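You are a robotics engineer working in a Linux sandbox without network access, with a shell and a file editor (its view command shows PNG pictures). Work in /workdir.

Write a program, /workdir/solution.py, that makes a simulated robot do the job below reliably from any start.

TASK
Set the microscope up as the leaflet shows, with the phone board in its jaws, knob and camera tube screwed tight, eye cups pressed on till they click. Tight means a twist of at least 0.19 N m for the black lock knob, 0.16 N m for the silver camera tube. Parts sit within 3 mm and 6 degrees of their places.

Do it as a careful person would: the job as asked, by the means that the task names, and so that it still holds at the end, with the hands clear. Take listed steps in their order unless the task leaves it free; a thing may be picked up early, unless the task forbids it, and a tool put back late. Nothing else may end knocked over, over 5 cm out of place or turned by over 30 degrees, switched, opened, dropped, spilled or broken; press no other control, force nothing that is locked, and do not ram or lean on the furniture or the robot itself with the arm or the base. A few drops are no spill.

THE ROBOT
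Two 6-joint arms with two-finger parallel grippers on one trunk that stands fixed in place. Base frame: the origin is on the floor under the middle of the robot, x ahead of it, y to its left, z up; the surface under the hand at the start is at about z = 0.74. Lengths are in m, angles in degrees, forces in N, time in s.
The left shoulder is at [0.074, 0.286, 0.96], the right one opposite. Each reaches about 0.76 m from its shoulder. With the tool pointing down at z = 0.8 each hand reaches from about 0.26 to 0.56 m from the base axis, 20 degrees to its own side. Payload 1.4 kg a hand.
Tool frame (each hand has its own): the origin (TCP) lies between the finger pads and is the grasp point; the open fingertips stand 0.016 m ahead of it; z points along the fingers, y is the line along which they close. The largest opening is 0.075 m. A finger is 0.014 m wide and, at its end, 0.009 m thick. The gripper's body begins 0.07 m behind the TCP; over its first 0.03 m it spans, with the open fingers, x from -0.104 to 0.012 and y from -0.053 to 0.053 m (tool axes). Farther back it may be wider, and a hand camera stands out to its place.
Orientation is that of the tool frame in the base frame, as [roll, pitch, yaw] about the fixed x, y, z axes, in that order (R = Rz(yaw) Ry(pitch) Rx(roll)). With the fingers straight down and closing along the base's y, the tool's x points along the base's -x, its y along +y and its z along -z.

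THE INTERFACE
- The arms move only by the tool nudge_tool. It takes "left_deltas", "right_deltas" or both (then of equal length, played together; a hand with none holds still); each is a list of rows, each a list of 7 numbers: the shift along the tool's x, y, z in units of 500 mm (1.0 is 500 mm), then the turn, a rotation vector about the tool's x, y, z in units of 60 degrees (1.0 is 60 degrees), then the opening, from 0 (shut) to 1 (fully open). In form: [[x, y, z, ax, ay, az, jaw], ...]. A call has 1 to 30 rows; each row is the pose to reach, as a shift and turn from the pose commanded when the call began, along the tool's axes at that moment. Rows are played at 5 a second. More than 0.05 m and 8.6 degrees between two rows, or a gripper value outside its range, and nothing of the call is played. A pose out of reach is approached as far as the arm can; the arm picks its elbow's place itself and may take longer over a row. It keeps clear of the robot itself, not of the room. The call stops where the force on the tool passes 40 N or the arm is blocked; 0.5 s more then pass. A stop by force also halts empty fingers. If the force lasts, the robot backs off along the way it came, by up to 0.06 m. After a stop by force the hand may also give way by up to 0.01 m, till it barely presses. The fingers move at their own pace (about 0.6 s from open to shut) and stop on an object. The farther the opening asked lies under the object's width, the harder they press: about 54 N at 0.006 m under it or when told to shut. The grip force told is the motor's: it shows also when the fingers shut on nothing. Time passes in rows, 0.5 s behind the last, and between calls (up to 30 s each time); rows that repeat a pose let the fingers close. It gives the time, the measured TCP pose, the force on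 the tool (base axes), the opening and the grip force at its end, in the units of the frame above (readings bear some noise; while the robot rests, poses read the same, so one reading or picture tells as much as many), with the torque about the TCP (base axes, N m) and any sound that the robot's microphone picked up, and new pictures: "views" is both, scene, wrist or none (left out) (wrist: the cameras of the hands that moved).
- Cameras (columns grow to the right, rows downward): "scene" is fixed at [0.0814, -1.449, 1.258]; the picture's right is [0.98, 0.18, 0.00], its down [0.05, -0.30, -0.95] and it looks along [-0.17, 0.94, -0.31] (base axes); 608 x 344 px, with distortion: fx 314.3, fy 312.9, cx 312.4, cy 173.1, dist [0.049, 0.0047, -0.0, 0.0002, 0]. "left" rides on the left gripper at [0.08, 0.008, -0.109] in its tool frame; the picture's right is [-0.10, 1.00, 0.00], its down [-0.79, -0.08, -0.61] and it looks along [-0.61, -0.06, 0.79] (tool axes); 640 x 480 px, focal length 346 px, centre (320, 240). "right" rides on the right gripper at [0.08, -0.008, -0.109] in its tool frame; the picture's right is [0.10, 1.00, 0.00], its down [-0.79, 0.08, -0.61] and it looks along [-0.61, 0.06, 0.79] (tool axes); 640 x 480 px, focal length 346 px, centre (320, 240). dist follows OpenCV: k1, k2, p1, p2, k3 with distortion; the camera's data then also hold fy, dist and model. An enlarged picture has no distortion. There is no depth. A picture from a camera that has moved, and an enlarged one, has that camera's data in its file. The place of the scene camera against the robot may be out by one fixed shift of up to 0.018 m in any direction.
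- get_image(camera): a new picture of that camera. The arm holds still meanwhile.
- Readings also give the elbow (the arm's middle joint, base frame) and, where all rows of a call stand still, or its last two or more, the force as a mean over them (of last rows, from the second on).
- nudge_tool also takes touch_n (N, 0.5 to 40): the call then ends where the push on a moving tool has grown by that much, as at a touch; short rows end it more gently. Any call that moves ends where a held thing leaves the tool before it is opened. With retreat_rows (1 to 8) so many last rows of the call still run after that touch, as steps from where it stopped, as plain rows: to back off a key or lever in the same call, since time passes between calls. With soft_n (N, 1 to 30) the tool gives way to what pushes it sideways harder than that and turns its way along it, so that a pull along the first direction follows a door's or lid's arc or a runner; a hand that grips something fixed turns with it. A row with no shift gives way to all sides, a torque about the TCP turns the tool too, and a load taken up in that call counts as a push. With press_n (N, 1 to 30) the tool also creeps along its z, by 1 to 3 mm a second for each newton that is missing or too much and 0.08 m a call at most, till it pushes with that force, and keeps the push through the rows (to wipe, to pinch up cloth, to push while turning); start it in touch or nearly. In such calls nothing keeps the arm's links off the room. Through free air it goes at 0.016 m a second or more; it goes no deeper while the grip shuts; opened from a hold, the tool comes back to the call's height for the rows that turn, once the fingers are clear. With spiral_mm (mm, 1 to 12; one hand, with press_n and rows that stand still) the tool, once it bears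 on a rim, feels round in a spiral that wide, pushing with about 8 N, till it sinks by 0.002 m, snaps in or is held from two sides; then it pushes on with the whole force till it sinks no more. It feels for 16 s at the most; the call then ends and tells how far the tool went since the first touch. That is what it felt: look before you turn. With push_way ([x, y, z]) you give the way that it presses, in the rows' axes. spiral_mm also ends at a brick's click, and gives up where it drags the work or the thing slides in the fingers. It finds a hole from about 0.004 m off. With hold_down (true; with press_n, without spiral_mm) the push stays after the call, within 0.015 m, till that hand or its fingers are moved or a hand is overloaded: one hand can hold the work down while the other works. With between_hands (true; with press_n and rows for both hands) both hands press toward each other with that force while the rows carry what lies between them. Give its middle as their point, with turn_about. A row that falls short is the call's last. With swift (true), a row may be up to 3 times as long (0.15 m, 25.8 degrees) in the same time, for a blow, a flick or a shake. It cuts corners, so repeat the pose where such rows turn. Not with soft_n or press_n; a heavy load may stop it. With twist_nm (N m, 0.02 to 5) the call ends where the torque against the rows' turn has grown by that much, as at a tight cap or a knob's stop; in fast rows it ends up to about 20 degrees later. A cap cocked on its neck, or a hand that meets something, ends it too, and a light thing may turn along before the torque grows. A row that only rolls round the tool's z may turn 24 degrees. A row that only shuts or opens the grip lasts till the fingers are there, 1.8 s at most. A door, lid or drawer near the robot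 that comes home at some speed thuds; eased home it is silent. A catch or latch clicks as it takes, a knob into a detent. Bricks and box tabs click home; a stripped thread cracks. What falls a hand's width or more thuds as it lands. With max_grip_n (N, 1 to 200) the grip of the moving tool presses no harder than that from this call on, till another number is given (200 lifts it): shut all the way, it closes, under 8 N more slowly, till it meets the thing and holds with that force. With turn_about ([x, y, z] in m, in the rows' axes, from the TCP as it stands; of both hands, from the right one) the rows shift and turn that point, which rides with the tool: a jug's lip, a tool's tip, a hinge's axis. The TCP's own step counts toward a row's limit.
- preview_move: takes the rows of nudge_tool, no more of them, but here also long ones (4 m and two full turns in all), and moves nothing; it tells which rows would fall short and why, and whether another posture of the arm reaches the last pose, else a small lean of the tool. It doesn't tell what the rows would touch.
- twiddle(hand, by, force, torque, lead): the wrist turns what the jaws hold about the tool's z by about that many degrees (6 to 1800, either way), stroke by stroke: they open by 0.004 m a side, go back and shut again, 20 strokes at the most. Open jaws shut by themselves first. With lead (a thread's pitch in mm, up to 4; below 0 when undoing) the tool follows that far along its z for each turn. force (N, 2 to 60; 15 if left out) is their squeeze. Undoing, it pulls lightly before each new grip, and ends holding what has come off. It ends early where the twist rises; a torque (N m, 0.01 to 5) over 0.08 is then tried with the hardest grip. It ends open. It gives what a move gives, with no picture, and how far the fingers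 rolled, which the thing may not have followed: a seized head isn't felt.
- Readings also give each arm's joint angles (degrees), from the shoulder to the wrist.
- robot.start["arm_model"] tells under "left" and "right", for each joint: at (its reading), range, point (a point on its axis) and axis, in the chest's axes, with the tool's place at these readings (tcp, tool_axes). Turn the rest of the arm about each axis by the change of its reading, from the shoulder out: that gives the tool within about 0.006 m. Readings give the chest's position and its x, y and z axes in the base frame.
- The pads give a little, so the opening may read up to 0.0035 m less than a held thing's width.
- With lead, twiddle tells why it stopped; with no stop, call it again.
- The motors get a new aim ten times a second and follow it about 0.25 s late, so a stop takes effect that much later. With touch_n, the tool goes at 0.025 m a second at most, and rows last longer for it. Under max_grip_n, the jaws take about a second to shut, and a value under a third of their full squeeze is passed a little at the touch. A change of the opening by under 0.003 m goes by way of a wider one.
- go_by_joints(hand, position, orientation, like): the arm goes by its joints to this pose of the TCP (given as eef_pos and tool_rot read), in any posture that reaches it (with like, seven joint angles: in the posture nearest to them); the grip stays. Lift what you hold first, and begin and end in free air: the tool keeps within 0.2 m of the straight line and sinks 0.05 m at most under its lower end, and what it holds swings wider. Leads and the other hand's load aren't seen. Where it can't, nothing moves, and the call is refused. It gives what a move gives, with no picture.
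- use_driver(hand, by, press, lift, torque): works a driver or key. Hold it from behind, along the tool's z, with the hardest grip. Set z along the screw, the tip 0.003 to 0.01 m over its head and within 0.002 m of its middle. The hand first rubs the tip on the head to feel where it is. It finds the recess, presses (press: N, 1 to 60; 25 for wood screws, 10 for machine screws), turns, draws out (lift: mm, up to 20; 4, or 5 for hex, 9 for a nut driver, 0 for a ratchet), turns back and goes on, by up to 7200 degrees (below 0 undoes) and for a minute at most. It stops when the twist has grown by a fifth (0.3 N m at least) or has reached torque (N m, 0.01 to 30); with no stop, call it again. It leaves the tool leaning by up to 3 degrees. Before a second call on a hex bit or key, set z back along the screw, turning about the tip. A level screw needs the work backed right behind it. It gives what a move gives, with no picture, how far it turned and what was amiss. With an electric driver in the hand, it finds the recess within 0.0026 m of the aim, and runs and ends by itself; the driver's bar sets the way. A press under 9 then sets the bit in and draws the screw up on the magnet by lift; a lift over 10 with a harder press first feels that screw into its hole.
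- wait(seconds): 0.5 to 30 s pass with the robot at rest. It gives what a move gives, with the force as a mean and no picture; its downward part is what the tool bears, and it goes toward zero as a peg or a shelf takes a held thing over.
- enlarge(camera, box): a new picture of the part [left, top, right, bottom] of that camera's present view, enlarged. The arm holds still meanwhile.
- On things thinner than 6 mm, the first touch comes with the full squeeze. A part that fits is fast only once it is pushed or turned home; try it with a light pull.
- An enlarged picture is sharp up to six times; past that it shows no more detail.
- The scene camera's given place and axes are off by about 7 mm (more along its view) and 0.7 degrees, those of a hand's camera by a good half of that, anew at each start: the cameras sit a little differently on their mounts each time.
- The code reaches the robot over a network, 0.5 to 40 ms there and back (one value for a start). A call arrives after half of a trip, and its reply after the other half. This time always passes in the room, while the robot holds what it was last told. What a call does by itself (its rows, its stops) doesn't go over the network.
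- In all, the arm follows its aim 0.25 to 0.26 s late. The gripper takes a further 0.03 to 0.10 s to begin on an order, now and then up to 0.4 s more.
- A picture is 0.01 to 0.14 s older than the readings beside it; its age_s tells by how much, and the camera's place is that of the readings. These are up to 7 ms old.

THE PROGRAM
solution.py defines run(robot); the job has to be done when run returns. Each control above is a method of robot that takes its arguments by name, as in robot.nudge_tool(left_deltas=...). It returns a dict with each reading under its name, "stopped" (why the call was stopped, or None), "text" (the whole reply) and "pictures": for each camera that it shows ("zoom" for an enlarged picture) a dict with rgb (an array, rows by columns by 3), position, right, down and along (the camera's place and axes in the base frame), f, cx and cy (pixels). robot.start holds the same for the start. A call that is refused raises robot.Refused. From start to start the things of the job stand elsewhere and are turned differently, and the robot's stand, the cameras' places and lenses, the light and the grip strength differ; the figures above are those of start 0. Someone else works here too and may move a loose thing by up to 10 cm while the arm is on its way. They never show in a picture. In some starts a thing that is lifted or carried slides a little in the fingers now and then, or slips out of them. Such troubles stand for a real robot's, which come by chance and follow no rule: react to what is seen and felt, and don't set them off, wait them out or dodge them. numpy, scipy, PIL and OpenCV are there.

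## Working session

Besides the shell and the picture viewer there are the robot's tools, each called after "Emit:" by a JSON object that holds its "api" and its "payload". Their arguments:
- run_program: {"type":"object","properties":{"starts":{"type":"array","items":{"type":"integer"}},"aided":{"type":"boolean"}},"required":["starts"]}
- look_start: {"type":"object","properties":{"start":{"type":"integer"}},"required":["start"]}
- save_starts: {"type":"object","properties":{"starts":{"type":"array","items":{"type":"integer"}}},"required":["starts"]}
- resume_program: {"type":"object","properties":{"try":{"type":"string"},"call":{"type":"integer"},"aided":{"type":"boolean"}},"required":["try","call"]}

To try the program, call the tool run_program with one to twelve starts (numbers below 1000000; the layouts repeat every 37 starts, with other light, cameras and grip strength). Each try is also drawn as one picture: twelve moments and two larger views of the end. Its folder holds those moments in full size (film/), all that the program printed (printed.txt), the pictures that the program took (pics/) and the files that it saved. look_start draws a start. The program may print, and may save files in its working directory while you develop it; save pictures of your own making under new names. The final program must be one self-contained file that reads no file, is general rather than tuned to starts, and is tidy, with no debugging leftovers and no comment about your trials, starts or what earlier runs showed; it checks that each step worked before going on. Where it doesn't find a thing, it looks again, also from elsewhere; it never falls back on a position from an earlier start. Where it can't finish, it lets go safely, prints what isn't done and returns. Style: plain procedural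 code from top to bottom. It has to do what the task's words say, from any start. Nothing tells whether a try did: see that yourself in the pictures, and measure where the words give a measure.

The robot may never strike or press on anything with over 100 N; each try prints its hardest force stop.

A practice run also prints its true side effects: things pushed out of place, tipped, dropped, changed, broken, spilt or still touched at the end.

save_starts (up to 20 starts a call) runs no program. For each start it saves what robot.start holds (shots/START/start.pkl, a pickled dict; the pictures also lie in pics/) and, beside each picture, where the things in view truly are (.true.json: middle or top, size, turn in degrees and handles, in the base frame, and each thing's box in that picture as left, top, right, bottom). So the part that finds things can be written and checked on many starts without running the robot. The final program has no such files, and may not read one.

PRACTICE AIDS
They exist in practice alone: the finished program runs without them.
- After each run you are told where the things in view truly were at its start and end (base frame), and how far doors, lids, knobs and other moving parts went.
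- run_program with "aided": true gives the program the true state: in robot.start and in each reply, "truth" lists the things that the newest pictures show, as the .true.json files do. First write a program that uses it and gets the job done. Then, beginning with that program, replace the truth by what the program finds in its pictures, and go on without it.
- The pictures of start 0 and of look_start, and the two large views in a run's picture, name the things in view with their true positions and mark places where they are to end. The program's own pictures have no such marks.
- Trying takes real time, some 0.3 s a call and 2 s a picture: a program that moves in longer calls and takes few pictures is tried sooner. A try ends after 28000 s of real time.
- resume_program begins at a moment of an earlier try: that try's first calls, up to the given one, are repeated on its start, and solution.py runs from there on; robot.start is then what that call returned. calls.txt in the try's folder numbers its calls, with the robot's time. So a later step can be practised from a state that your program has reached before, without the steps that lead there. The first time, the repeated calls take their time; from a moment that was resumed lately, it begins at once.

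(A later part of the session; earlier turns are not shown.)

```bash
cd /workdir && cat src/90_run.py src/60_search.py dev/harness.py
```

```text
# ----------------------------------------------------------------------------------------------
# The leaflet's steps
# ----------------------------------------------------------------------------------------------

EYE_TUBES = [BODY_HEAD @ mm(x, 0, -22) for x in (30, -30)]
# The part, what it goes on, its seats there, and how many millimetres it slides in.
STEPS = [
    ("plate", "base", [mm(0, -33.5, 20)], 4.2),
    ("jaw", "plate", [turn("z", spin) @ mm(-39.4, 0, 1) for spin in (0, 180)], 9),
    ("board", "plate", [mm(z=19)], 9),
    ("lamp", "base", [mm(x, 33.5, 21) for x in (72, -72)], 17),
    ("column", "base", [mm(0, 71.5, 20)], 46),
    ("sleeve", "column", [mm(z=46)], 100),
    ("arm", "column", [mm(z=94)], 52),
    ("knob", "column", [mm(z=152)], 2),
    ("body", "arm", [mm(0, -105, -24.8)], 44.5),
    ("tube", "body", [mm(0, 20, 93)], 4.5),
    ("camera", "tube", [mm(z=14)], 20),
    ("eyepiece", "body", EYE_TUBES, 22),
    ("cup", "eyepiece", [mm(z=45.5)], 6.5),
]


def free_seats(world, kind, host_kind, poses):
    return [(host, at) for host in world["things"] if host["kind"] == host_kind for at in poses
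            if not any(t["fitted"] and t["kind"] == kind and t["on"]["slot"] == host["slot"] and misfit(t, at)[0] < 0.01 for t in world["things"])]


def clear_ahead(world):
    """Moves those parts away from the base that would be hard to get at once the microscope stands tall."""
    future, awkward = dict(world, things=[dict(thing) for thing in world["things"]]), []
    base = middle_of(world, present(world, "base")[0])
    for kind, host_kind, poses, depth in STEPS:
        for real, thing in zip(world["things"], future["things"]):
            if thing["kind"] == kind and not thing["fitted"]:
                seats = free_seats(future, kind, host_kind, poses)
                if not thing["lost"] and host_kind != "base" and norm(middle_of(future, thing) - base) < 0.3:
                    move = next_move(future, thing, seat_stations(future, kind, seats, depth * MM))
                    awkward += [real] * (move is None or bool(move["skewed"]))
                thing.update(on=seats[0][0], at=seats[0][1], fitted=True, lost=False)
    for thing in awkward:
        put_aside(world, thing, base[None], 0.2)


def do_step(world, kind, host_kind, poses, depth):
    """Fits all parts of a kind, trying again after each trouble."""
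    troubles = 0
    if kind == "column":
        clear_ahead(world)
    while parts := [t for t in world["things"] if t["kind"] == kind and not t["fitted"]]:
        try:
            fit_one(world, parts, free_seats(world, kind, host_kind, poses), depth * MM)
        except Trouble as trouble:
            print(f"Trying again: {trouble}.")
            troubles += 1
            if troubles > 3 or "no way" in str(trouble):
                raise


def run(robot):
    world = new_world(robot)
    try:
        survey(world)
        for step in STEPS:
            do_step(world, *step)
    except Trouble as trouble:
        print(f"Not done: {trouble}.")


# ----------------------------------------------------------------------------------------------
# Finding things: poses on a grid are rated by colours and edges, and the best ones are fitted
# ----------------------------------------------------------------------------------------------

def add_maps(view):
    """At half size: how much each pixel looks like each paint, and how near it is to an edge of each direction."""
    rgb = cv2.pyrDown(view["rgb"]).astype(np.float32)
    least = np.minimum.reduce(cv2.split(rgb))
    low, high = np.percentile(least, (80, 96))
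    rgb = rgb * np.float32(PALETTE[PAINT["table"]] / np.median(rgb[(least >= low) & (least <= high)], 0)) + 8
    mean = rgb @ np.full(3, 1 / 3, np.float32)
    tints, paints = rgb / mean[..., None] - 1, []
    for name, colour in zip(COLOURS, np.float32(PALETTE + 8)):
        tint, light = colour / colour.mean() - 1, np.log(mean / colour.mean())
        depth = np.clip(tints @ tint / (tint @ tint + 1e-6), 0.6, 1.7)
        off_tint = norm(tints - depth[..., None] * tint) / ((0.16 if name == "black" else 0.08) + 0.16 * norm(tint))
        darkest = {"black": -3, "silver": -1.1, "blue": -1, "white": -0.3, "table": -0.25, "foam": -0.3}.get(name, -0.7)
        paints.append(np.exp(-off_tint ** 2 / 2 - (light - np.clip(light, darkest, 0.5)) ** 2 / 0.06))
    paints[PAINT["glass"]] = np.max([paints[PAINT[name]] for name in ("glass", "black", "silver")], 0)
    right, down = (cv2.Sobel(view["tones"], -1, *order, scale=1 / 8) for order in ((1, 0), (0, 1)))
    xx, yy, xy = (np.einsum("...i,...i", *pair) for pair in ((right, right), (down, down), (right, down)))
    level, slant = (xx - yy) / (xx + yy + 5), 2 * xy / (xx + yy + 5)
    edges = [np.uint8(np.maximum(cv2.addWeighted(level, np.cos(a), slant, np.sin(a), 0), 0) * 255) for a in np.arange(8) * np.pi / 4]
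    view["paints"] = np.uint8(np.array(paints) * 255)
    view["edges"] = {size: np.array([cv2.blur(cv2.dilate(e, np.ones((size, size), np.uint8)), (3, 3))[::2, ::2] for e in edges])
                     for size in (5, 11)}


def add_known(world, view, things):
    """At half size: how far off the known things and the hand are, and where they account for the colour seen."""
    if "paints" not in view:
        add_maps(view)
    pixels = np.stack(np.meshgrid(*(np.arange(3.0, n, 8) for n in view["size"])), -1)
    depth, paint, _, owner = (v.reshape(*pixels.shape[:2], -1).repeat(4, 0).repeat(4, 1)[..., 0]
                              for v in cast(scene_of(world, view, things), rays_of(view, pixels).reshape(-1, 3)))
    view["depth"] = np.pad(np.float32(np.minimum(depth, 9))[1:-1, 1:-1], 1)
    view["known"] = np.isin(owner, [k for k, t in enumerate(things) if t["kind"] in ("leaflet", "carton")]) | (owner >= len(things))
    for p in np.unique(paint[owner >= 0]):
        view["known"] |= (cv2.dilate(np.uint8((paint == p) & (owner >= 0)), None, iterations=3) > 0) & (view["paints"][p] > 100)


def half_pixels(view, x, y, z):
    """Where points in the camera's axes fall in the half-size maps, as one number each."""
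    (cx, cy), (width, height) = view["centre"].tolist(), (view["size"] // 2).tolist()
    scale = view["f"] / 2 / np.maximum(z, 0.01)
    return np.int32(np.clip(y * scale + (cy + 1) / 2, 0, height - 1)) * width + np.int32(np.clip(x * scale + (cx + 1) / 2, 0, width - 1))


@functools.cache
def template(kind, round_about, down):
    """Edge points with their directions, and points on faces with their paints, as seen from one side."""
    shape = shape_of(kind)
    view = {"f": 500.0, "centre": np.array([319.5, 319.5]), "size": np.array([640, 640])}
    at = shift(z=max(0.35, 3 * shape["radius"])) @ turn("y", 180 - 15 * down) @ turn("z", -20 * round_about) @ \
        shift(*-shape["middle"])
    line, rng = outline(view, [(shape, at)], 0, 120), np.random.default_rng(0)
    weights = np.cumsum(sureness(line["change"]) + 0.3 * line["border"])
    picked = np.searchsorted(weights, (np.arange(48) * 0.618034 % 1) * weights[-1])
    ends = shape["points"][shape["edges"][line["edges"][picked]]]
    rays = rays_of(view, np.stack(np.meshgrid(*np.linspace(line["pixels"].min(0), line["pixels"].max(0), 50).T), -1))
    depth, paint = cast([(shape, at)], rays.reshape(-1, 3))[:2]
    grid = paint.reshape(50, 50).astype(np.uint8)
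    inner = (cv2.erode(grid, None) == cv2.dilate(grid, None)).ravel()
    weights = np.isfinite(depth) * (inner + 0.01)
    weights /= np.maximum(np.bincount(paint, weights)[paint], 2) ** 0.75
    spots = rng.choice(len(paint), 24, p=weights / weights.sum())
    faces = apply(inverse(at), rays.reshape(-1, 3)[spots] * depth[spots, None])
    return np.float32(faces.T), paint[spots], np.float32(line["points"][picked].T), np.float32(unit(ends[:, 1] - ends[:, 0]).T)


def rate(view, kind, poses, fine):
    """For many poses of a thing: the shares of its edges and of its colours that are there, and the share in sight."""
    local = np.float32(inverse(view["camera"]) @ poses)
    spin, place, n = local[:, :3, :3], local[:, :3, 3:], 48 if fine else 16
    way = -np.einsum("ni,nij->nj", apply(local, shape_of(kind)["middle"]), spin)
    sides = np.round(np.degrees(np.arctan2(way[:, 1], way[:, 0])) / 20) % 18 * 13 + np.round(np.degrees(np.arccos(unit(way)[:, 2])) / 15)
    sides, which = np.unique(sides.astype(int), return_inverse=True)
    faces, paints, points, tangents = (np.array(v) for v in zip(*(template(kind, *divmod(int(s), 13)) for s in sides)))
    x, y, z = np.moveaxis(spin @ faces[which, :, :n // 2] + place, 1, 0)
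    spots = half_pixels(view, x, y, z)
    seen = np.float32(view["depth"].take(spots) > z - 0.015)
    colours = np.einsum("ij,ij->i", view["paints"].take(paints[which, :n // 2] * view["depth"].size + spots), seen)
    shown = seen @ np.ones(n // 2, np.float32)
    colours, edges = colours / 255 / (shown + 0.2), np.zeros(len(poses))
    some = np.flatnonzero(colours > 0.45)
    x, y, z = np.moveaxis(spin[some] @ points[which[some], :, :n] + place[some], 1, 0)
    dx, dy, dz = np.moveaxis(spin[some] @ tangents[which[some], :, :n], 1, 0)
    spots = half_pixels(view, x, y, z)
    seen = np.float32(view["depth"].take(spots) > z - 0.015)
    normal = np.int32(np.arctan2(dx * z - x * dz, y * dz - dy * z) * (8 / np.pi) + 8.5) % 8
    met = view["edges"][5 if fine else 11].take(normal * view["depth"].size + spots)
    edges[some] = np.einsum("ij,ij->i", met, seen) / 255 / (seen @ np.ones(n, np.float32) + 1)
    return edges, colours, shown / (n // 2)


def view_worth(views, places, radius):
    """How good each picture is for a thing of this radius at each of these places."""
    worth = []
    for view in views:
        local = apply(inverse(view["camera"]), places)
        x, y, z = local.T[:, None] + 0.7 * radius * np.array([[0, 1, -1, 0, 0], [0, 0, 0, 1, -1], [0] * 5])[..., None]
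        seen = view["depth"].take(half_pixels(view, x, y, z)) > np.maximum(z - radius - 0.03, 0.01)
        worth.append(seen.mean(0) ** 3 / np.maximum(norm(local), 0.2 + radius) ** 2)
    return np.array(worth)


def rate_all(views, kind, poses, fine, count):
    """The ratings of many poses, each from the pictures that show its place best."""
    shape = shape_of(kind)
    places, which = np.unique(np.round(apply(poses, shape["middle"]) / 0.02).astype(int) @ [1, 1000, 1000000],
                              return_index=True, return_inverse=True)[1:]
    worth = view_worth(views, apply(poses[places], shape["middle"]), shape["radius"])
    worth *= worth >= np.sort(worth, 0)[-min(count, len(views))]
    total, weight = np.zeros(len(poses)), np.zeros(len(poses))
    for view, good in zip(views, worth):
        chosen = np.flatnonzero(good[which] > 0.3)
        for some in np.array_split(chosen, len(chosen) // 5000 + 1) if len(chosen) else ():
            edges, colours, seen = rate(view, kind, poses[some], fine)
            total[some] += edges * colours * seen ** 2
            weight[some] += seen ** 2
    return total / (weight + 0.1)


def floor_at(world, places):
    """The height of the table, or of the tray or the base on it, under these places."""
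    floor = np.full(len(places), TABLE)
    for thing in present(world, "tray", "base"):
        _, _, half, _, high = thing["shape"]["solids"][0]
        floor[(np.abs(apply(inverse(thing["at"]), places)[:, :2]) < half).all(1)] = TABLE + high
    return floor


def likely_places(views, kind, region, step):
    """The places on a grid near which some picture shows the thing's main colour beside an edge."""
    shape = shape_of(kind)
    places = np.stack(np.meshgrid(*(np.arange(low, high, step) for low, high in region), [TABLE + 0.015]), -1).reshape(-1, 3)
    worth = view_worth(views, places, 0.01)
    worth *= worth >= np.sort(worth, 0)[-min(2, len(views))]
    likely = np.zeros(len(places), bool)
    size = np.ones((min(int(shape["radius"] * 700), 90) + 3,) * 2, np.uint8)
    for view, good in zip(views, worth > 0):
        if good.any():
            near = np.minimum(cv2.dilate(view["paints"][shape["main"]] * ~view["known"], None), view["edges"][5].max(0))
            spots = half_pixels(view, *apply(inverse(view["camera"]), places[good]).T)
            likely[good] |= cv2.dilate(cv2.blur(near, (3, 3)), size).take(spots) > 130
    return places[likely]


def distinct(kind, poses, scores, count, apart):
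    """The best poses that differ from each other by so many metres at some corner."""
    shape = shape_of(kind)
    marks = shape["middle"] + np.vstack([np.zeros(3), np.eye(3) * shape["radius"] * 0.6])
    order = np.argsort(-scores)[:4000]
    alike = likenesses(kind)
    marks = marks[[0, 3]] if len(alike) > 2 else marks
    spots, kept = apply(poses[order], marks), []
    while len(order) and len(kept) < count:
        kept.append(order[0])
        others = (norm(spots[:, None] - apply(poses[order[0]] @ alike[:2], marks)).max(2) > apart).all(1)
        order, spots = order[others], spots[others]
    return poses[kept], scores[kept]


def candidates(world, views, kind, region, rests, count, spread=3):
    """The poses in a region at which a thing of this kind most seems to lie."""
    shape = shape_of(kind)
    step = 0.004 + 0.07 * shape["radius"]
    places = likely_places(views, kind, region, step)
    places[:, 2] = floor_at(world, places) if shape["radius"] < 0.1 else TABLE
    found, ratings = [np.zeros((0, 4, 4))], [np.zeros(0)]
    for rest in rests if len(places) else ():
        alike = KINDS[kind][1] if abs(rest[2, 2]) > 0.999 else 1
        gap = min(np.degrees(1.6 * step / shape["radius"]), 24)
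        spins = turn("z", np.array([-90.0]) if kind in BYSTANDERS else np.arange(0, 360 / alike, gap if alike <= 2 else 360))
        poses = (shift(*places.T)[:, None] @ (spins @ rest)).reshape(-1, 4, 4)
        poses = distinct(kind, poses, rate_all(views, kind, poses, False, min(spread, 2)), 40, 2 * step)[0]
        nudges = np.stack(np.meshgrid(*[np.linspace(-0.9, 0.9, 5)] * 2, np.linspace(-0.8, 0.8, 5 if alike <= 2 else 1)), -1).reshape(-1, 3)
        pivots = pose(None, apply(poses, shape["middle"]))[:, None]
        poses = (pivots @ shift(*nudges.T[:2] * step) @ turn("z", nudges[:, 2] * gap) @ inverse(pivots) @ poses[:, None]).reshape(-1, 4, 4)
        found.append(poses)
    for tray in present(world, "tray"):
        found += [tray["at"] @ mm(*at, foot) @ turn("z", np.arange(4) * 90.0) for kinds, at, _, foot in TRAY_HOLES if kind in kinds]
    poses = np.concatenate(found)
    if not len(poses):
        return []
    poses, ratings = distinct(kind, poses, rate_all(views, kind, poses, True, spread), 3 * count, 0.25 * shape["radius"] + 0.003)
    free = [k for k, at in enumerate(poses) if unclaimed(world, kind, at)][:count]
    return [poses[k] for k in free if ratings[k] > max(0.15, 0.6 * ratings[free[0]])]


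def colour_match(view, shape, at):
    """For a thing at this pose in the camera's axes: how well its colours are there and end at its rim, and its share in sight."""
< truncated lines 264-275 >
....5)
    return own * (1 - spilt) ** 2, (inside & clear).sum() / (inside.sum() + 1)


def judge(world, views, kind, at, others, sizes, count):
    """Fits a supposed thing to its best pictures in turn; gives a score of up to 1 and the fitted pose."""
    shape = shape_of(kind)
    worth = view_worth(views, apply(at, shape["middle"])[None], shape["radius"])[:, 0]
    spread, shake = upright_spread(shape, at, *sizes), upright_spread(shape, at, 1.5, 1.5, 0.4, 0.4)
    total, weight = 0.0, 0.12
    for k in np.argsort(-worth)[:min(count, (worth > 0.3).sum())]:
        view = views[k]
        scene = scene_of(world, view, others)
        fit = match(view, [(shape, inverse(view["camera"]) @ at)] + scene, 0, spread + shake, 80)
        if fit:
            colours, seen = colour_match(view, shape, fit["at"])
            total += fit["fit"] * colours * np.exp(-max(fit["surprise"] - 2.5, 0) / 4) * seen ** 2
            weight += seen ** 2
            if believable(fit):
                at = at @ from_twist(spread @ np.linalg.solve(spread + shake, fit["moved"]))
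                spread = spread - spread @ np.linalg.solve(np.eye(6) + fit["information"] @ (spread + shake), fit["information"]) @ spread
            if weight > 1 and total < 0.15 * weight:
                break
    return total / weight, at


def solid_distance(shape, points):
    """How far points, given in a thing's axes, lie outside its plain solids."""
    flat, least = np.float32(points.reshape(-1, 3).T), np.float32(np.inf)
    for at, form, half, low, high in shape["solids"]:
        x, y, z = np.float32(at[:3, :3].T) @ flat - np.float32(at[:3, 3] @ at[:3, :3] + [0, 0, (low + high) / 2])[:, None]
        x, y = (np.abs(x) - float(half[0]), np.abs(y) - float(half[1])) if form == "square" else (np.sqrt(x * x + y * y) - float(half[0]), -1)
        z = np.abs(z) - float(high - low) / 2
        outside = np.sqrt(np.maximum(x, 0) ** 2 + np.maximum(y, np.float32(0)) ** 2 + np.maximum(z, 0) ** 2)
        least = np.minimum(least, outside + np.minimum(np.maximum(np.maximum(x, y), z), 0))
    return least.reshape(points.shape[:-1])


def overlap(world, shape, at, thing):
    """The share of either of two things' surfaces that lies in the other."""
    between = inverse(place_of(world, thing)) @ at
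    if norm(apply(between, shape["middle"]) - thing["shape"]["middle"]) > shape["radius"] + thing["shape"]["radius"]:
        return 0.0
    return max((solid_distance(thing["shape"], apply(between, shape["skin"])) < 0.001).mean(),
               (solid_distance(shape, apply(inverse(between), thing["shape"]["skin"])) < 0.001).mean())


def unclaimed(world, kind, at):
    """Whether no known thing is where this one would be; the tray and the base may hold a part of it."""
    return all(overlap(world, shape_of(kind), at, thing) < (0.45 if thing["kind"] in ("tray", "base", "stand") else 0.12)
               for thing in present(world))


def settle(world, thing, guess, fitted, across):
    """Enters a found thing; one that was found upright is taken to stand level at the height of its support."""
    shape = thing["shape"]
    if guess[2, 2] > 0.999 and fitted[2, 2] > 0.99:
        middle = np.r_[apply(fitted, shape["middle"])[:2], apply(guess, shape["middle"])[2]]
        at, sizes = pose(None, middle) @ turn("z", heading(fitted)) @ shift(*-shape["middle"]), (across, 0.4, 0.3, 5)
    elif angle_between(guess[2, :3], fitted[2, :3]) < 6:
        at, sizes = shift(z=apply(guess, shape["middle"])[2] - apply(fitted, shape["middle"])[2]) @ fitted, (across, 0.8, 2.5, 5)
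    else:
        at, sizes = fitted, (across, 2.5, 5, 5)
    put_thing(world, thing, at, upright_spread(shape, at, *sizes))
    lowest = apply(at, shape["points"])[:, 2].min()
    thing["sunk"] = max(floor_at(world, at[None, :3, 3])[0] - lowest, 0.0) * (thing["kind"] not in ("tray", "base"))
    if thing["kind"] == "board" and abs(lowest - TABLE - STAND_HEIGHT * MM) < 0.002:
        stand = next(t for t in world["things"] if t["kind"] == "stand")
        put_thing(world, stand, at @ mm(z=-STAND_HEIGHT), spread_of(0.1, 0.1, 0.1, 0.1))


def search(world, views, kinds, region, any_way=False, rough=False):
    """Looks for the missing things of these kinds in the pictures, the surest first; gives those that it found."""
    found = []
    for _ in range(3):
        missing = {t["kind"]: t for t in world["things"] if t["lost"] and t["kind"] in kinds}
        if not missing or not views:
            break
        known, guesses, before = present(world), [], len(found)
        for view in views:
            add_known(world, view, known)
        for kind in missing:
            rests = rest_poses(kind)[0] if any_way or kind in TOP_HEAVY else [shift(*-shape_of(kind)["middle"][:2])]
            rests = rests + [mm(z=STAND_HEIGHT)] * (kind == "board")
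            for guess in candidates(world, views, kind, region, rests, 4 + 4 * (len(rests) > 2), 1 if rough else 3):
                score, fitted = judge(world, views, kind, guess, known, *(((12, 12, 4, 6), 1) if rough else ((3, 1.5, 4, 6), 4)))
                guesses.append((score * (1 if guess[2, 2] > 0.999 or kind in TOP_HEAVY else 0.85), kind, guess, fitted))
        for score, kind, guess, fitted in sorted(guesses, key=lambda g: -g[0]):
            thing = next((t for t in world["things"] if t["lost"] and t["kind"] == kind), None)
            if thing and score > (0.15 if kind in BYSTANDERS else 0.3) and unclaimed(world, kind, fitted):
                settle(world, thing, guess, guess if rough else fitted, 25 if rough else 4)
                found.append(thing)
        if len(found) == before:
            break
    return found


def find_leaflet(world, views):
    """Finds the leaflet, which stands at the back facing the robot, by the pattern of its panels."""
    ink = np.float32([list(row) for row in LEAFLET_INK.split()])
    cells = apply(SHEET, np.stack(np.meshgrid(np.arange(-202.5, 210, 15), np.arange(114.5, -148, -15), 0), -1).reshape(-1, 3) * MM)
    for view in views:
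        add_known(world, view, present(world))
        light = np.log(cv2.pyrDown(view["rgb"]).min(2) + np.float32(20))
        view["ink"] = cv2.GaussianBlur(np.minimum(cv2.blur(cv2.dilate(light, np.ones((21, 21))), (15, 15)) - light, 1.1), (0, 0), 1.8)

    def likeness(spots, every):
        poses, due = shift(spots[:, 0], spots[:, 1], TABLE) @ turn("z", spots[:, 2]), ink.ravel()[::every]
        total = np.zeros(len(spots))
        for view in views:
            local = np.float32(inverse(view["camera"]) @ poses)
            some = np.flatnonzero((local[:, 2, 3] > 0.15) & (norm(local[:, :2, 3]) < 1.2 * local[:, 2, 3]))
            x, y, z = np.moveaxis(local[some, :3, :3] @ np.float32(cells[::every].T) + local[some, :3, 3:], 1, 0)
            pixels = half_pixels(view, x, y, z)
            seen, dark = np.float32(view["depth"].take(pixels) > z), view["ink"].take(pixels)
            count = seen.sum(1, keepdims=True) + 1e-3
            a, b = ((v - (v * seen).sum(1, keepdims=True) / count) * seen for v in (dark, due))
            total[some] += np.maximum((a * b).sum(1) / (norm(a) * norm(b) + 1e-3), 0) ** 4 * count[:, 0] * every / ink.size
        return total

    def grid(*axes):
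        return np.stack(np.meshgrid(*axes), -1).reshape(-1, 3)

    spots = grid(np.arange(0.48, 0.86, 0.014), np.arange(-0.45, 0.3, 0.016), np.arange(-102, -77, 6))
    for every, kept, size in ((3, 12, 0.5), (1, 1, 0.2)):
        spots = (spots[np.argsort(-likeness(spots, every))[:kept], None] + grid(*[(-1, 0, 1)] * 3) * [0.014, 0.016, 6] * size).reshape(-1, 3)
    scores = likeness(spots, 1)
    if scores.max() > 0.4:
        x, y, yaw = spots[scores.argmax()]
        leaflet = next(t for t in world["things"] if t["kind"] == "leaflet")
        put_thing(world, leaflet, shift(x, y, TABLE) @ turn("z", yaw), spread_of(3, 0.1, 0.1, 1))


def review(world, views, things):
    """Learns from earlier pictures where these things are, and then places those pictures' cameras anew."""
    now = {hand: world[hand]["read"] for hand in HANDS}
    for view in views:
        note_joints(world, view["hand"], view["q"])
        study(world, view, things, others=False)
    for view in views:
        note_joints(world, view["hand"], view["q"])
        view["camera"] = camera_of(world, view["hand"])
    for hand in HANDS:
        note_joints(world, hand, now[hand])
"""dev harness: execs src, logs to log.txt, saves states. CONFIG comes from solution.py"""
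import sys, traceback, copy
sys.path.insert(0,'/workdir/dev')
import lib
from lib import *
G=lib.__dict__
class Wrap:
    def __init__(s,r,n=0): s.r=r; s.n=n; s.start=r.start; s.Refused=r.Refused; s.last=None; s.truth={}; s.rec=[]
    def __getattr__(s,k):
        f=getattr(s.r,k)
        def g(**kw):
            s.n+=1
            try: r=f(**kw)
            except s.r.Refused as e: say('REFUSED',k,str(e)[:200]); raise
            s.last=r
            for t in r.get('truth') or []: s.truth[t['name'],len([1 for u in r['truth'][:r['truth'].index(t)] if u['name']==t['name']])]=t
            if r.get('stopped'): say('STOPPED',r['stopped'][:90])
            far=[l for l in r['text'].split('\n') if 'out of reach' in l]
            if far: say('SHORT',far[0][40:200])
            snd=[l for l in r['text'].split('\n') if 'sound' in l.lower() or 'heard' in l.lower()]
            if snd: say('SOUND',snd)
            return r
        return g
R=None; T0=time.time()
def say(*a):
    with open('log.txt','a') as f: print(f"[{R.n if R else 0} {time.time()-T0:.0f}s]",*a,file=f)
def f1(v,k=1): return ' '.join(f'{x*k:.1f}' for x in np.ravel(v))
def f2(v,k=1): return ' '.join(f'{x*k:.2f}' for x in np.ravel(v))
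def tw(t): return f1(t[:3],1e3)+' | '+f1(np.degrees(t[3:]))
def strip(w):
    w=dict(w); w['robot']=None; return w
def dump(w,name): pickle.dump((R.n if R else 0,strip(w)),open(name+'.pkl','wb'))
def load(path,robot=None):
    if os.path.basename(path)[0]=='v':
        import show
        v,w=show.load_view(path.split('/')[-2],os.path.basename(path)[1:-4]); n=v['n']
        study(w,v,[t for t in w['things'] if t['on'] and not t['fitted']])
    else: n,w=pickle.load(open(path,'rb'))
    w['robot']=robot; w.setdefault('clicked',False); w.setdefault('dice',np.random.default_rng(0))
    for t in w['things']: t['shape']=shape_of(t['kind'])
    for h in HANDS:
        w[h]['adrift']=w[h]['adrift'] or np.abs(w[h]['read']-PARK).max()<5
        if np.ndim(w[h]['load'])==0: w[h].update(load=(w[h]['load'],0,0,0),droop=np.zeros(6))
    return n,w
def wrap(name,after=None,before=None):
    f=G[name]
    def g(*a,**k):
        if before: before(*a,**k)
        r=f(*a,**k)
        if after: after(r,*a,**k)
        return r
    G[name]=g
def truth_err(w,t):
    T=[u for u in (R.last.get('truth') or []) if NAME.get(u['name'])==t['kind']]
    if not T: return ''
    d=min((middle_of(w,t)-u['centre'] for u in T),key=norm)
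    return ' err '+f1(d,1e3)
def hooks():
    def b_study(w,v,first=(),others=True):
        if others and 'n' not in v:
            v['n']=R.n; ww=strip(w); ww['things']=None
            pickle.dump((dict(v,tones=None),copy.deepcopy([dict(t,shape=None,on=(t['on']['slot'] if isinstance(t['on'],dict) else t['on'])) for t in w['things']]),ww),open(f'v{R.n}.pkl','wb'))
    def a_study(fits,w,v,first=(),others=True):
        if not others and not len(first)==1 or 'n' not in v: return
        by={t['slot']:t for t in w['things']}
        say(' look',' ; '.join((by[s]['kind']+(' None' if f is None else f" {f['fit']:.2f}/{f['surprise']:.1f}"+(f" [{tw(f['moved'])}]{truth_err(w,by[s])}" if by[s] in first and (not by[s]['fitted'] and by[s]['kind']!='base') else truth_err(w,by[s]) if by[s]['kind']=='base' else ''))) for s,f in fits.items() if by[s] in first))
    wrap('study',a_study,b_study)
    def a_play(r,w,h,aims,**o):
        R.rec.append((R.n,h,np.array(aims),w[h]['read'],w[h]['load'],r[h+'_force'],r[h+'_wrist_torque'],w[h]['width']))
        if np.abs(w[h]['read']-aims[-1]).max()>6 and not r['stopped']: say('FAR',f1(aims[-1]-w[h]['read']),r['stopped'])
    wrap('play',a_play)
    wrap('match',lambda r,v,sc,i,*a:i==0 and 'n' not in v and len(sc)>20 and 'paints' not in v and say(' grip',r and (f2(r['fit']),'slid',f1(r['slid']))))
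    wrap('height_over',lambda r,*a:say(' h',f1(r,1e3)))
    wrap('line_up',lambda r,w,h,*a:say(' line_up miss',f2(r[1],1e3)))
    def a_follow(r,w,h,tools,*a,**k):
        if len(tools)>5 and angle_of(inverse(tools[0])@tools[4])>25 and not r['stopped']: return
        say(' follow',f1(norm(tools[-1][:3,3]-tools[0][:3,3]),1e3),'off(world)',f1(tool_of(w,h)[:3,3]-tools[-1][:3,3],1e3),'ang',f1(angle_of(inverse(tools[-1])@tool_of(w,h))),'F',f1(r[h+'_force']))
    wrap('follow',a_follow)
    wrap('trim',lambda r,w,h,t:say(' trim',f1(tool_of(w,h)[:3,3]-t[:3,3],1e3)))
    wrap('next_move',lambda r,w,t,g,*a,**k:say('MOVE',t['kind'],r and (r['hand'],round(r['price'],2),'goal' if any(r['station'] is x for x in g) else f1(r['station']['at'][:2,3],1e3)+' rest %d'%angle_between(r['station']['at'][:3,2],UP),'tilt',round(float(angle_between(r['tool'][:3,2],-UP))),f1(reading_for(w,r['hand'],r['tool'])))))
    wrap('set_jaws',lambda r,w,h,*a,**k:sys._getframe(2).f_code.co_name!='screw_home' and say(' jaws',f1(w[h]['width'],1e3),f1(r[h+'_gripper_force'])))
    wrap('settle',lambda r,w,t,*a:say('FOUND',t['kind'],f1(middle_of(w,t),1e3),'tilt',round(float(angle_between(t['at'][:3,2],UP)))))
    wrap('twist_on',lambda r,*a:say(' twist',f2(r)))
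    wrap('best_stroke',lambda r,w,*a:say('STROKE',r[0],len(r[1]),'tilt',round(float(angle_between(r[1][0][:3,2],-UP)))))
    wrap('put_aside',None,lambda w,t,*a:say('PUT ASIDE',t['kind'])); wrap('best_shove',lambda r,w,t:say('SHOVE',t['kind'],r and (r[0],f1(r[2],1e3)))); wrap('change_seats',lambda r,*a:say('SWAP',r)); wrap('release',None,lambda *a:say('RELEASE'))
    wrap('find_again',None,lambda w,t:say('FIND AGAIN',t['kind']))
    def b_search(w,views,kinds,*a,**k):
        if kinds is PARTS or len(kinds)==1 and kinds[0] in PARTS: pickle.dump(([{k:v[k] for k in('rgb','camera','f','centre','size','hand','width','q')} for v in views],strip(w)),open(f'search{R.n}.pkl','wb'))
    wrap('search',None,b_search)
    G['print']=lambda *a:(say('PRINT',*a),print(*a))
def main(robot,state=None,first=0,last=99,extra=None,skip=()):
    global R
    R=Wrap(robot); hooks()
    try:
        if state: R.n,w=load(state,R)
        else:
            w=new_world(R); G['survey'](w); dump(w,'s0'); say('STATE s0 missing',[t['kind'] for t in w['things'] if t['lost']])
        for i,step in list(enumerate(STEPS))[first:last]:
            if i in skip: continue
            G['do_step'](w,*step); dump(w,f's{i+1}'); say(f'STATE s{i+1} after',step[0])
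        if extra: extra(w)
    except Exception:
        say(traceback.format_exc()); print(traceback.format_exc()[-120:])
    pickle.dump(R.rec,open('rec.pkl','wb')); pickle.dump(R.truth,open('truth.pkl','wb'))
```

```bash
cd /workdir && sed -n 190,212p src/60_search.py; cat src/50_world.py; cat tmp/t24.py
```

```text
    return [poses[k] for k in free if ratings[k] > max(0.15, 0.6 * ratings[free[0]])]


def colour_match(view, shape, at):
    """For a thing at this pose in the camera's axes: how well its colours are there and end at its rim, and its share in sight."""
    corners = project(view, apply(at, shape["points"]))
    step = max(2.0, np.ptp(corners, axis=0).max() / 26)
    pixels = np.stack(np.meshgrid(*map(np.arange, corners.min(0) - 4 * step, corners.max(0) + 5 * step, [step] * 2)), -1)
    rays = rays_of(view, pixels)
    depth, paint = (v.reshape(rays.shape[:2]) for v in cast([(shape, at)], rays.reshape(-1, 3))[:2])
    spots, inside = half_pixels(view, *np.moveaxis(rays, -1, 0)), np.isfinite(depth)
    clear = view["depth"].take(spots) > np.minimum(depth, apply(at, shape["middle"])[2] + 9 * inside) - 0.005
    near, far = (cv2.dilate(np.uint8(inside), None, iterations=n) for n in (1, 3))
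    ring = spots[(far > near) & clear & ~view["known"].take(spots)]
    spilt = view["paints"][shape["main"]].take(ring) / 255 @ (1 - view["paints"][PAINT["silver"]].take(ring) / 255) / (len(ring) + 20)
    weights = (inside & clear) * (0.1 + (cv2.erode(np.uint8(paint), None) == cv2.dilate(np.uint8(paint), None)))
    own = (view["paints"].take(paint * view["depth"].size + spots) * weights).sum() / 255 / (weights.sum() + 0.5)
    return own * (1 - spilt) ** 2, (inside & clear).sum() / (inside.sum() + 1)


def judge(world, views, kind, at, others, sizes, count):
    """Fits a supposed thing to its best pictures in turn; gives a score of up to 1 and the fitted pose."""
    shape = shape_of(kind)


# ----------------------------------------------------------------------------------------------
# The world as believed: one Kalman filter over the arms' errors and the poses of all things
# ----------------------------------------------------------------------------------------------

# An arm's share of the filter: joint offsets, the joints' give under weight, errors of the present posture,
# the camera's seat on its mount and the arm's seat on the trunk. Each thing has six slots, in its own axes.
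OFFSET, GIVE, DRIFT, MOUNT, SEAT = (slice(k, k + 6) for k in range(0, 30, 6))
ARM_SLOTS = 30
DRIFT_SD = np.radians([0.15, 0.12, 0.12, 0.16, 0.22, 0.25])
LAG = np.array([0.33, 0.42, 0.3, 1.0, 0.8, 0.7])  # degrees by which friction makes each unloaded joint trail its aim
ARM_MEAN = np.radians(np.r_[np.zeros(6), 0, 0.05, 0.06, 0.7, 1.1, 1.0, np.zeros(12), 0, 0, 0, 0, -1, 0])
ARM_SD = np.r_[np.radians([2.2] * 6), np.radians([1e-3, 0.06, 0.06, 0.25, 0.3, 0.3]), DRIFT_SD,
               0.0023, 0.0023, 0.005, np.radians([0.3] * 3), 0.006, 0.005, 0.005, np.radians([0.3, 0.5, 1e-3])]


def spread_of(across, up, tilt, spin):
    """A covariance from standard deviations in mm and degrees, about a vertical axis."""
    return np.diag(np.r_[np.array([across, across, up]) * MM, np.radians([tilt, tilt, spin])] ** 2)


def upright_spread(shape, at, *sizes):
    """Such a covariance about a thing's middle, in the thing's own axes."""
    to_own = adjoint(inverse(at) @ pose(None, apply(at, shape["middle"])))
    return to_own @ spread_of(*sizes) @ to_own.T


def tool_read(reading, hand):
    return pose(Rotation.from_euler("xyz", reading[hand + "_tool_rot"], degrees=True).as_matrix(), reading[hand + "_eef_pos"])


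def camera_read(picture):
    u, _, v = np.linalg.svd(np.array([picture["right"], picture["down"], picture["along"]]).T)
    return pose(u @ v, picture["position"])


def new_world(robot):
    kinds = [*KINDS, *PAIRS]
    things = [{"slot": 2 * ARM_SLOTS + 6 * k, "kind": kind, "shape": shape_of(kind), "at": np.eye(4), "on": None,
               "lost": True, "fitted": False, "sunk": 0.0} for k, kind in enumerate(kinds)]
    world = {"robot": robot, "things": things, "floor": TABLE, "clicked": False, "dice": np.random.default_rng(0),
             "spread": np.diag(np.r_[ARM_SD, ARM_SD, np.zeros(6 * len(kinds))] ** 2)}
    for k, hand in enumerate(HANDS):
        tool = tool_read(robot.start, hand)
        q = joints_for(hand, tool)
        world[hand] = {"slot": k * ARM_SLOTS, "errors": ARM_MEAN.copy(), "read": q, "aim": q, "jaw": 1.0,
                       "width": robot.start[hand + "_width"], "load": NO_LOAD, "droop": np.zeros(6), "adrift": True, "failures": [], "lag": LAG.copy(),
                       "mount": inverse(tool) @ camera_read(robot.start["pictures"][hand])}
    return world


def slots(owner, part=slice(0, 6)):
    return slice(owner["slot"] + part.start, owner["slot"] + part.stop)


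def joint_errors(world, hand, q):
    """By how many degrees the joints truly stand beyond their readings."""
    arm = world[hand]
    errors = arm["errors"]
    return np.degrees(errors[OFFSET] + errors[DRIFT] + errors[GIVE] * weight_torques(hand, q, arm["load"]))


def true_joints(world, hand):
    return world[hand]["read"] + joint_errors(world, hand, world[hand]["read"])


def seat_of(world, hand):
    """The small motion that takes the arm from where it is built to where it truly is."""
    return shoulder_of(hand) @ from_twist(world[hand]["errors"][SEAT]) @ inverse(shoulder_of(hand))


def tool_of(world, hand):
    return seat_of(world, hand) @ forward(hand, true_joints(world, hand))


def mount_of(world, hand):
    return world[hand]["mount"] @ from_twist(world[hand]["errors"][MOUNT])


def camera_of(world, hand):
    return tool_of(world, hand) @ mount_of(world, hand)


def place_of(world, thing):
    """The pose in the base frame of a tool, or of a thing, whose own pose is kept relative to what it is on."""
    if thing in HANDS:
        return tool_of(world, thing)
    return place_of(world, thing["on"]) @ thing["at"] if thing["on"] else thing["at"]


def motion_of(world, thing):
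    """How a tool or a thing moves, in its own axes, with the filter's values."""
    motion = np.zeros((6, len(world["spread"])))
    if thing in HANDS:
        arm, back = world[thing], inverse(tool_of(world, thing))
        joints = adjoint(back @ seat_of(world, thing)) @ joint_motions(thing, true_joints(world, thing))[0]
        motion[:, slots(arm, SEAT)] = adjoint(back @ shoulder_of(thing))
        motion[:, slots(arm, OFFSET)] = motion[:, slots(arm, DRIFT)] = joints
        motion[:, slots(arm, GIVE)] = joints * weight_torques(thing, arm["read"], arm["load"])
        return motion
    if thing["on"]:
        motion = adjoint(inverse(thing["at"])) @ motion_of(world, thing["on"])
    motion[:, slots(thing)] = np.eye(6)
    return motion


def camera_motion(world, hand):
    motion = adjoint(inverse(mount_of(world, hand))) @ motion_of(world, hand)
    motion[:, slots(world[hand], MOUNT)] = np.eye(6)
    return motion


def present(world, *kinds):
    """The things whose places are known, of all kinds or of these."""
    return [thing for thing in world["things"] if thing["kind"] in (kinds or KINDS) and not any(t["lost"] for t in stack_under(thing))]


def stack_under(thing):
    """A thing, what it is on, and so on down."""
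    return [thing] + (stack_under(thing["on"]) if thing["on"] and thing["on"] not in HANDS else [])


def middle_of(world, thing):
    return apply(place_of(world, thing), thing["shape"]["middle"])


def put_thing(world, thing, at, spread, on=None):
    """Forgets what was known of a thing's pose and begins anew."""
    thing.update(at=at, on=on, lost=False)
    world["spread"][slots(thing)] = world["spread"][:, slots(thing)] = 0
    world["spread"][slots(thing), slots(thing)] = spread


def hand_over(world, thing, on):
    """From now on a thing rides on this hand or thing, or on none, from where it is believed to be."""
    place, motion = place_of(world, thing), motion_of(world, thing)
    thing.update(on=on, at=inverse(place_of(world, on)) @ place if on else place)
    if on:
        motion -= adjoint(inverse(thing["at"])) @ motion_of(world, on)
    world["spread"][slots(thing)] = motion @ world["spread"]
    world["spread"][:, slots(thing)] = world["spread"] @ motion.T


def suppose(world, thing, at, spread):
    """Takes in that a thing must be near this pose, as far as the spread, in the pose's axes, says."""
    motion = np.zeros((6, len(world["spread"])))
    motion[:, slots(thing)] = np.eye(6)
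    before = world["spread"][slots(thing), slots(thing)]
    learn(world, motion, np.linalg.inv(spread), before @ np.linalg.solve(before + spread, to_twist(inverse(thing["at"]) @ at)))


def loosen(world, thing, *sizes):
    """Admits that a thing may have moved by so much."""
    spread = upright_spread(thing["shape"], place_of(world, thing), *sizes)
    world["spread"][slots(thing), slots(thing)] += spread


def note_joints(world, hand, q):
    """Takes over a new reading; the errors of the old posture fade with the distance gone."""
    arm = world[hand]
    gone = np.abs(q - arm["read"])
    kept = np.exp(-gone.max() / 90) * (1 - 0.25 * np.minimum(gone, 1))
    drift = slots(arm, DRIFT)
    arm["read"] = q
    arm["errors"][DRIFT] *= kept
    world["spread"][drift] *= kept[:, None]
    world["spread"][:, drift] *= kept
    world["spread"][drift, drift] += np.diag((1 - kept ** 2) * DRIFT_SD ** 2)


def learn(world, motion, information, moved):
    """The filter's step for a measured small motion, which already allows for what was known before."""
    spread = world["spread"]
    link = spread @ motion.T
    before = motion @ link
    change = link @ np.linalg.solve(before + np.eye(6) * 1e-12, moved)
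    spread -= link @ np.linalg.solve(np.eye(6) + information @ before, information) @ link.T
    world["spread"] = (spread + spread.T) / 2
    for hand in HANDS:
        world[hand]["errors"] += change[slots(world[hand], slice(0, ARM_SLOTS))]
    for thing in world["things"]:
        thing["at"] = thing["at"] @ from_twist(change[slots(thing)])


def scene_of(world, view, things):
    """These things, then the hand that took the picture and the robot's trunk, in the axes of the camera."""
    back, tool = inverse(view["camera"]), inverse(mount_of(world, view["hand"]))
    return [(thing["shape"], back @ place_of(world, thing)) for thing in things] + \
        [(fingers_at(round(view["width"] / MM * 10)), tool), (palm_shape(), tool), (trunk_shape(), back)]


def in_sight(view, shape, at):
    """The radius in pixels at which a thing shows, or 0."""
    middle = apply(at, shape["middle"])
    size = view["f"] * shape["radius"] / max(middle[2], 0.02)
    return size * (middle[2] > 0.02 and in_frame(view, project(view, middle), -size))


def study(world, view, first=(), others=True):
    """Fits the things in a picture one by one and learns from each; gives the fits by the things' slots."""
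    hand, fits = view["hand"], {}
    view["camera"] = camera_of(world, hand)
    things = [t for t in present(world) if in_sight(view, t["shape"], inverse(view["camera"]) @ place_of(world, t))]
    distance = [norm(middle_of(world, t) - view["camera"][:3, 3]) for t in things]
    wanted = [k for k, t in enumerate(things) if t in first]
    rest = [k for k in np.argsort(distance) if others and k not in wanted and distance[k] < 0.5 and
            things[k]["kind"] in LANDMARKS and things[k]["on"] not in HANDS]
    for k in sorted(wanted + rest[:5], key=lambda k: -things[k]["shape"]["radius"]):
        thing, scene = things[k], scene_of(world, view, things)
        motion = motion_of(world, thing) - adjoint(inverse(scene[k][1])) @ camera_motion(world, hand)
        fit = fits[thing["slot"]] = match(view, scene, k, motion @ world["spread"] @ motion.T + np.eye(6) * 1e-12)
        if believable(fit) and (k in wanted or fit["surprise"] < 3.5):
            learn(world, motion, fit["information"], fit["moved"])
            view["camera"] = camera_of(world, hand)
    return fits


def believable(fit):
    return fit is not None and fit["fit"] > 0.45 and fit["surprise"] < 6 and fit["length"] > 50


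def study_fingers(world, view):
    """The fingers in a picture tell where its camera sits on the hand."""
    hand = view["hand"]
    view["camera"] = camera_of(world, hand)
    scene = scene_of(world, view, [])
    motion = np.zeros((6, len(world["spread"])))
    motion[:, slots(world[hand], MOUNT)] = -adjoint(inverse(scene[0][1]))
    fit = match(view, scene, 0, motion @ world["spread"] @ motion.T, 400)
    if believable(fit):
        learn(world, motion, fit["information"], fit["moved"])
    return fit
import sys; sys.path.insert(0,'/workdir/dev')
from ev import *
def shade(view,shape,at):
    corners = project(view, apply(at, shape["points"]))
    pixels = np.stack(np.meshgrid(*map(np.arange, corners.min(0)//1, corners.max(0)+1, [1.0] * 2)), -1)
    depth,paint,normal,_=cast([(shape, at)], rays_of(view,pixels).reshape(-1, 3))
    ok=cv2.erode(np.uint8((paint==shape['main'])&np.isfinite(depth)).reshape(pixels.shape[:2]),None,iterations=2).ravel()>0
    N=cv2.GaussianBlur(np.float32(normal@view['camera'][:3,:3].T).reshape(*pixels.shape[:2],3),(0,0),1.1).reshape(-1,3)[ok]
    b=sample(view['tones'],pixels)[...,0].ravel()[ok]
    if ok.sum()<30: return 0,0
    b=b-b.mean(); N=N-N.mean(0); c=np.linalg.solve(N.T@N+np.eye(3)*.01*len(b),N.T@b)
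    return (N[:,2]@b)/(norm(N[:,2])*norm(b)+1e-6), np.sqrt(max(1-((b-N@c)**2).sum()/(b@b),0))
for run in sys.argv[1:]:
    views,w=load_search(run); w1=load(f'/workdir/tmp/w{run.split("start")[1]}.pkl')[1]; T=aligned(w1,truths(run))
    for t,u in zip(w['things'],w1['things']):
        if t['kind']!='jaw' and t['lost']: t.update(at=u['at'],lost=u['lost'])
    log=[]; j=G['judge']; cm=G['colour_match']; cur=[]
    def cc(view,shape,at):
        r=cm(view,shape,at); cur.append((r[0],*shade(view,shape,at),r[1])); return r
    G['colour_match']=cc
    def jj(w,views,kind,at,*a):
        cur.clear(); r=j(w,views,kind,at,*a); c=np.array(cur)
        log.append((r[0],apply(r[1],shape_of(kind)['middle']),angle_between(r[1][:3,2],UP),np.average(c[:,:3],0,c[:,3]**2+1e-6))); return r
    G['judge']=jj; G['search'](w,views,['jaw'],BENCH); G['judge']=j; G['colour_match']=cm
    for u in [u for u in T if u['kind']=='jaw']:
        print(run[9:],'true',u['tilt'],' | '.join(f"{l[2]:.0f}: {f2(l[0])} {f2(l[3])}".replace('0.','.') for l in sorted(log,key=lambda l:-l[0]) if norm(l[1]-u['centre'])<.02)[:150])
```

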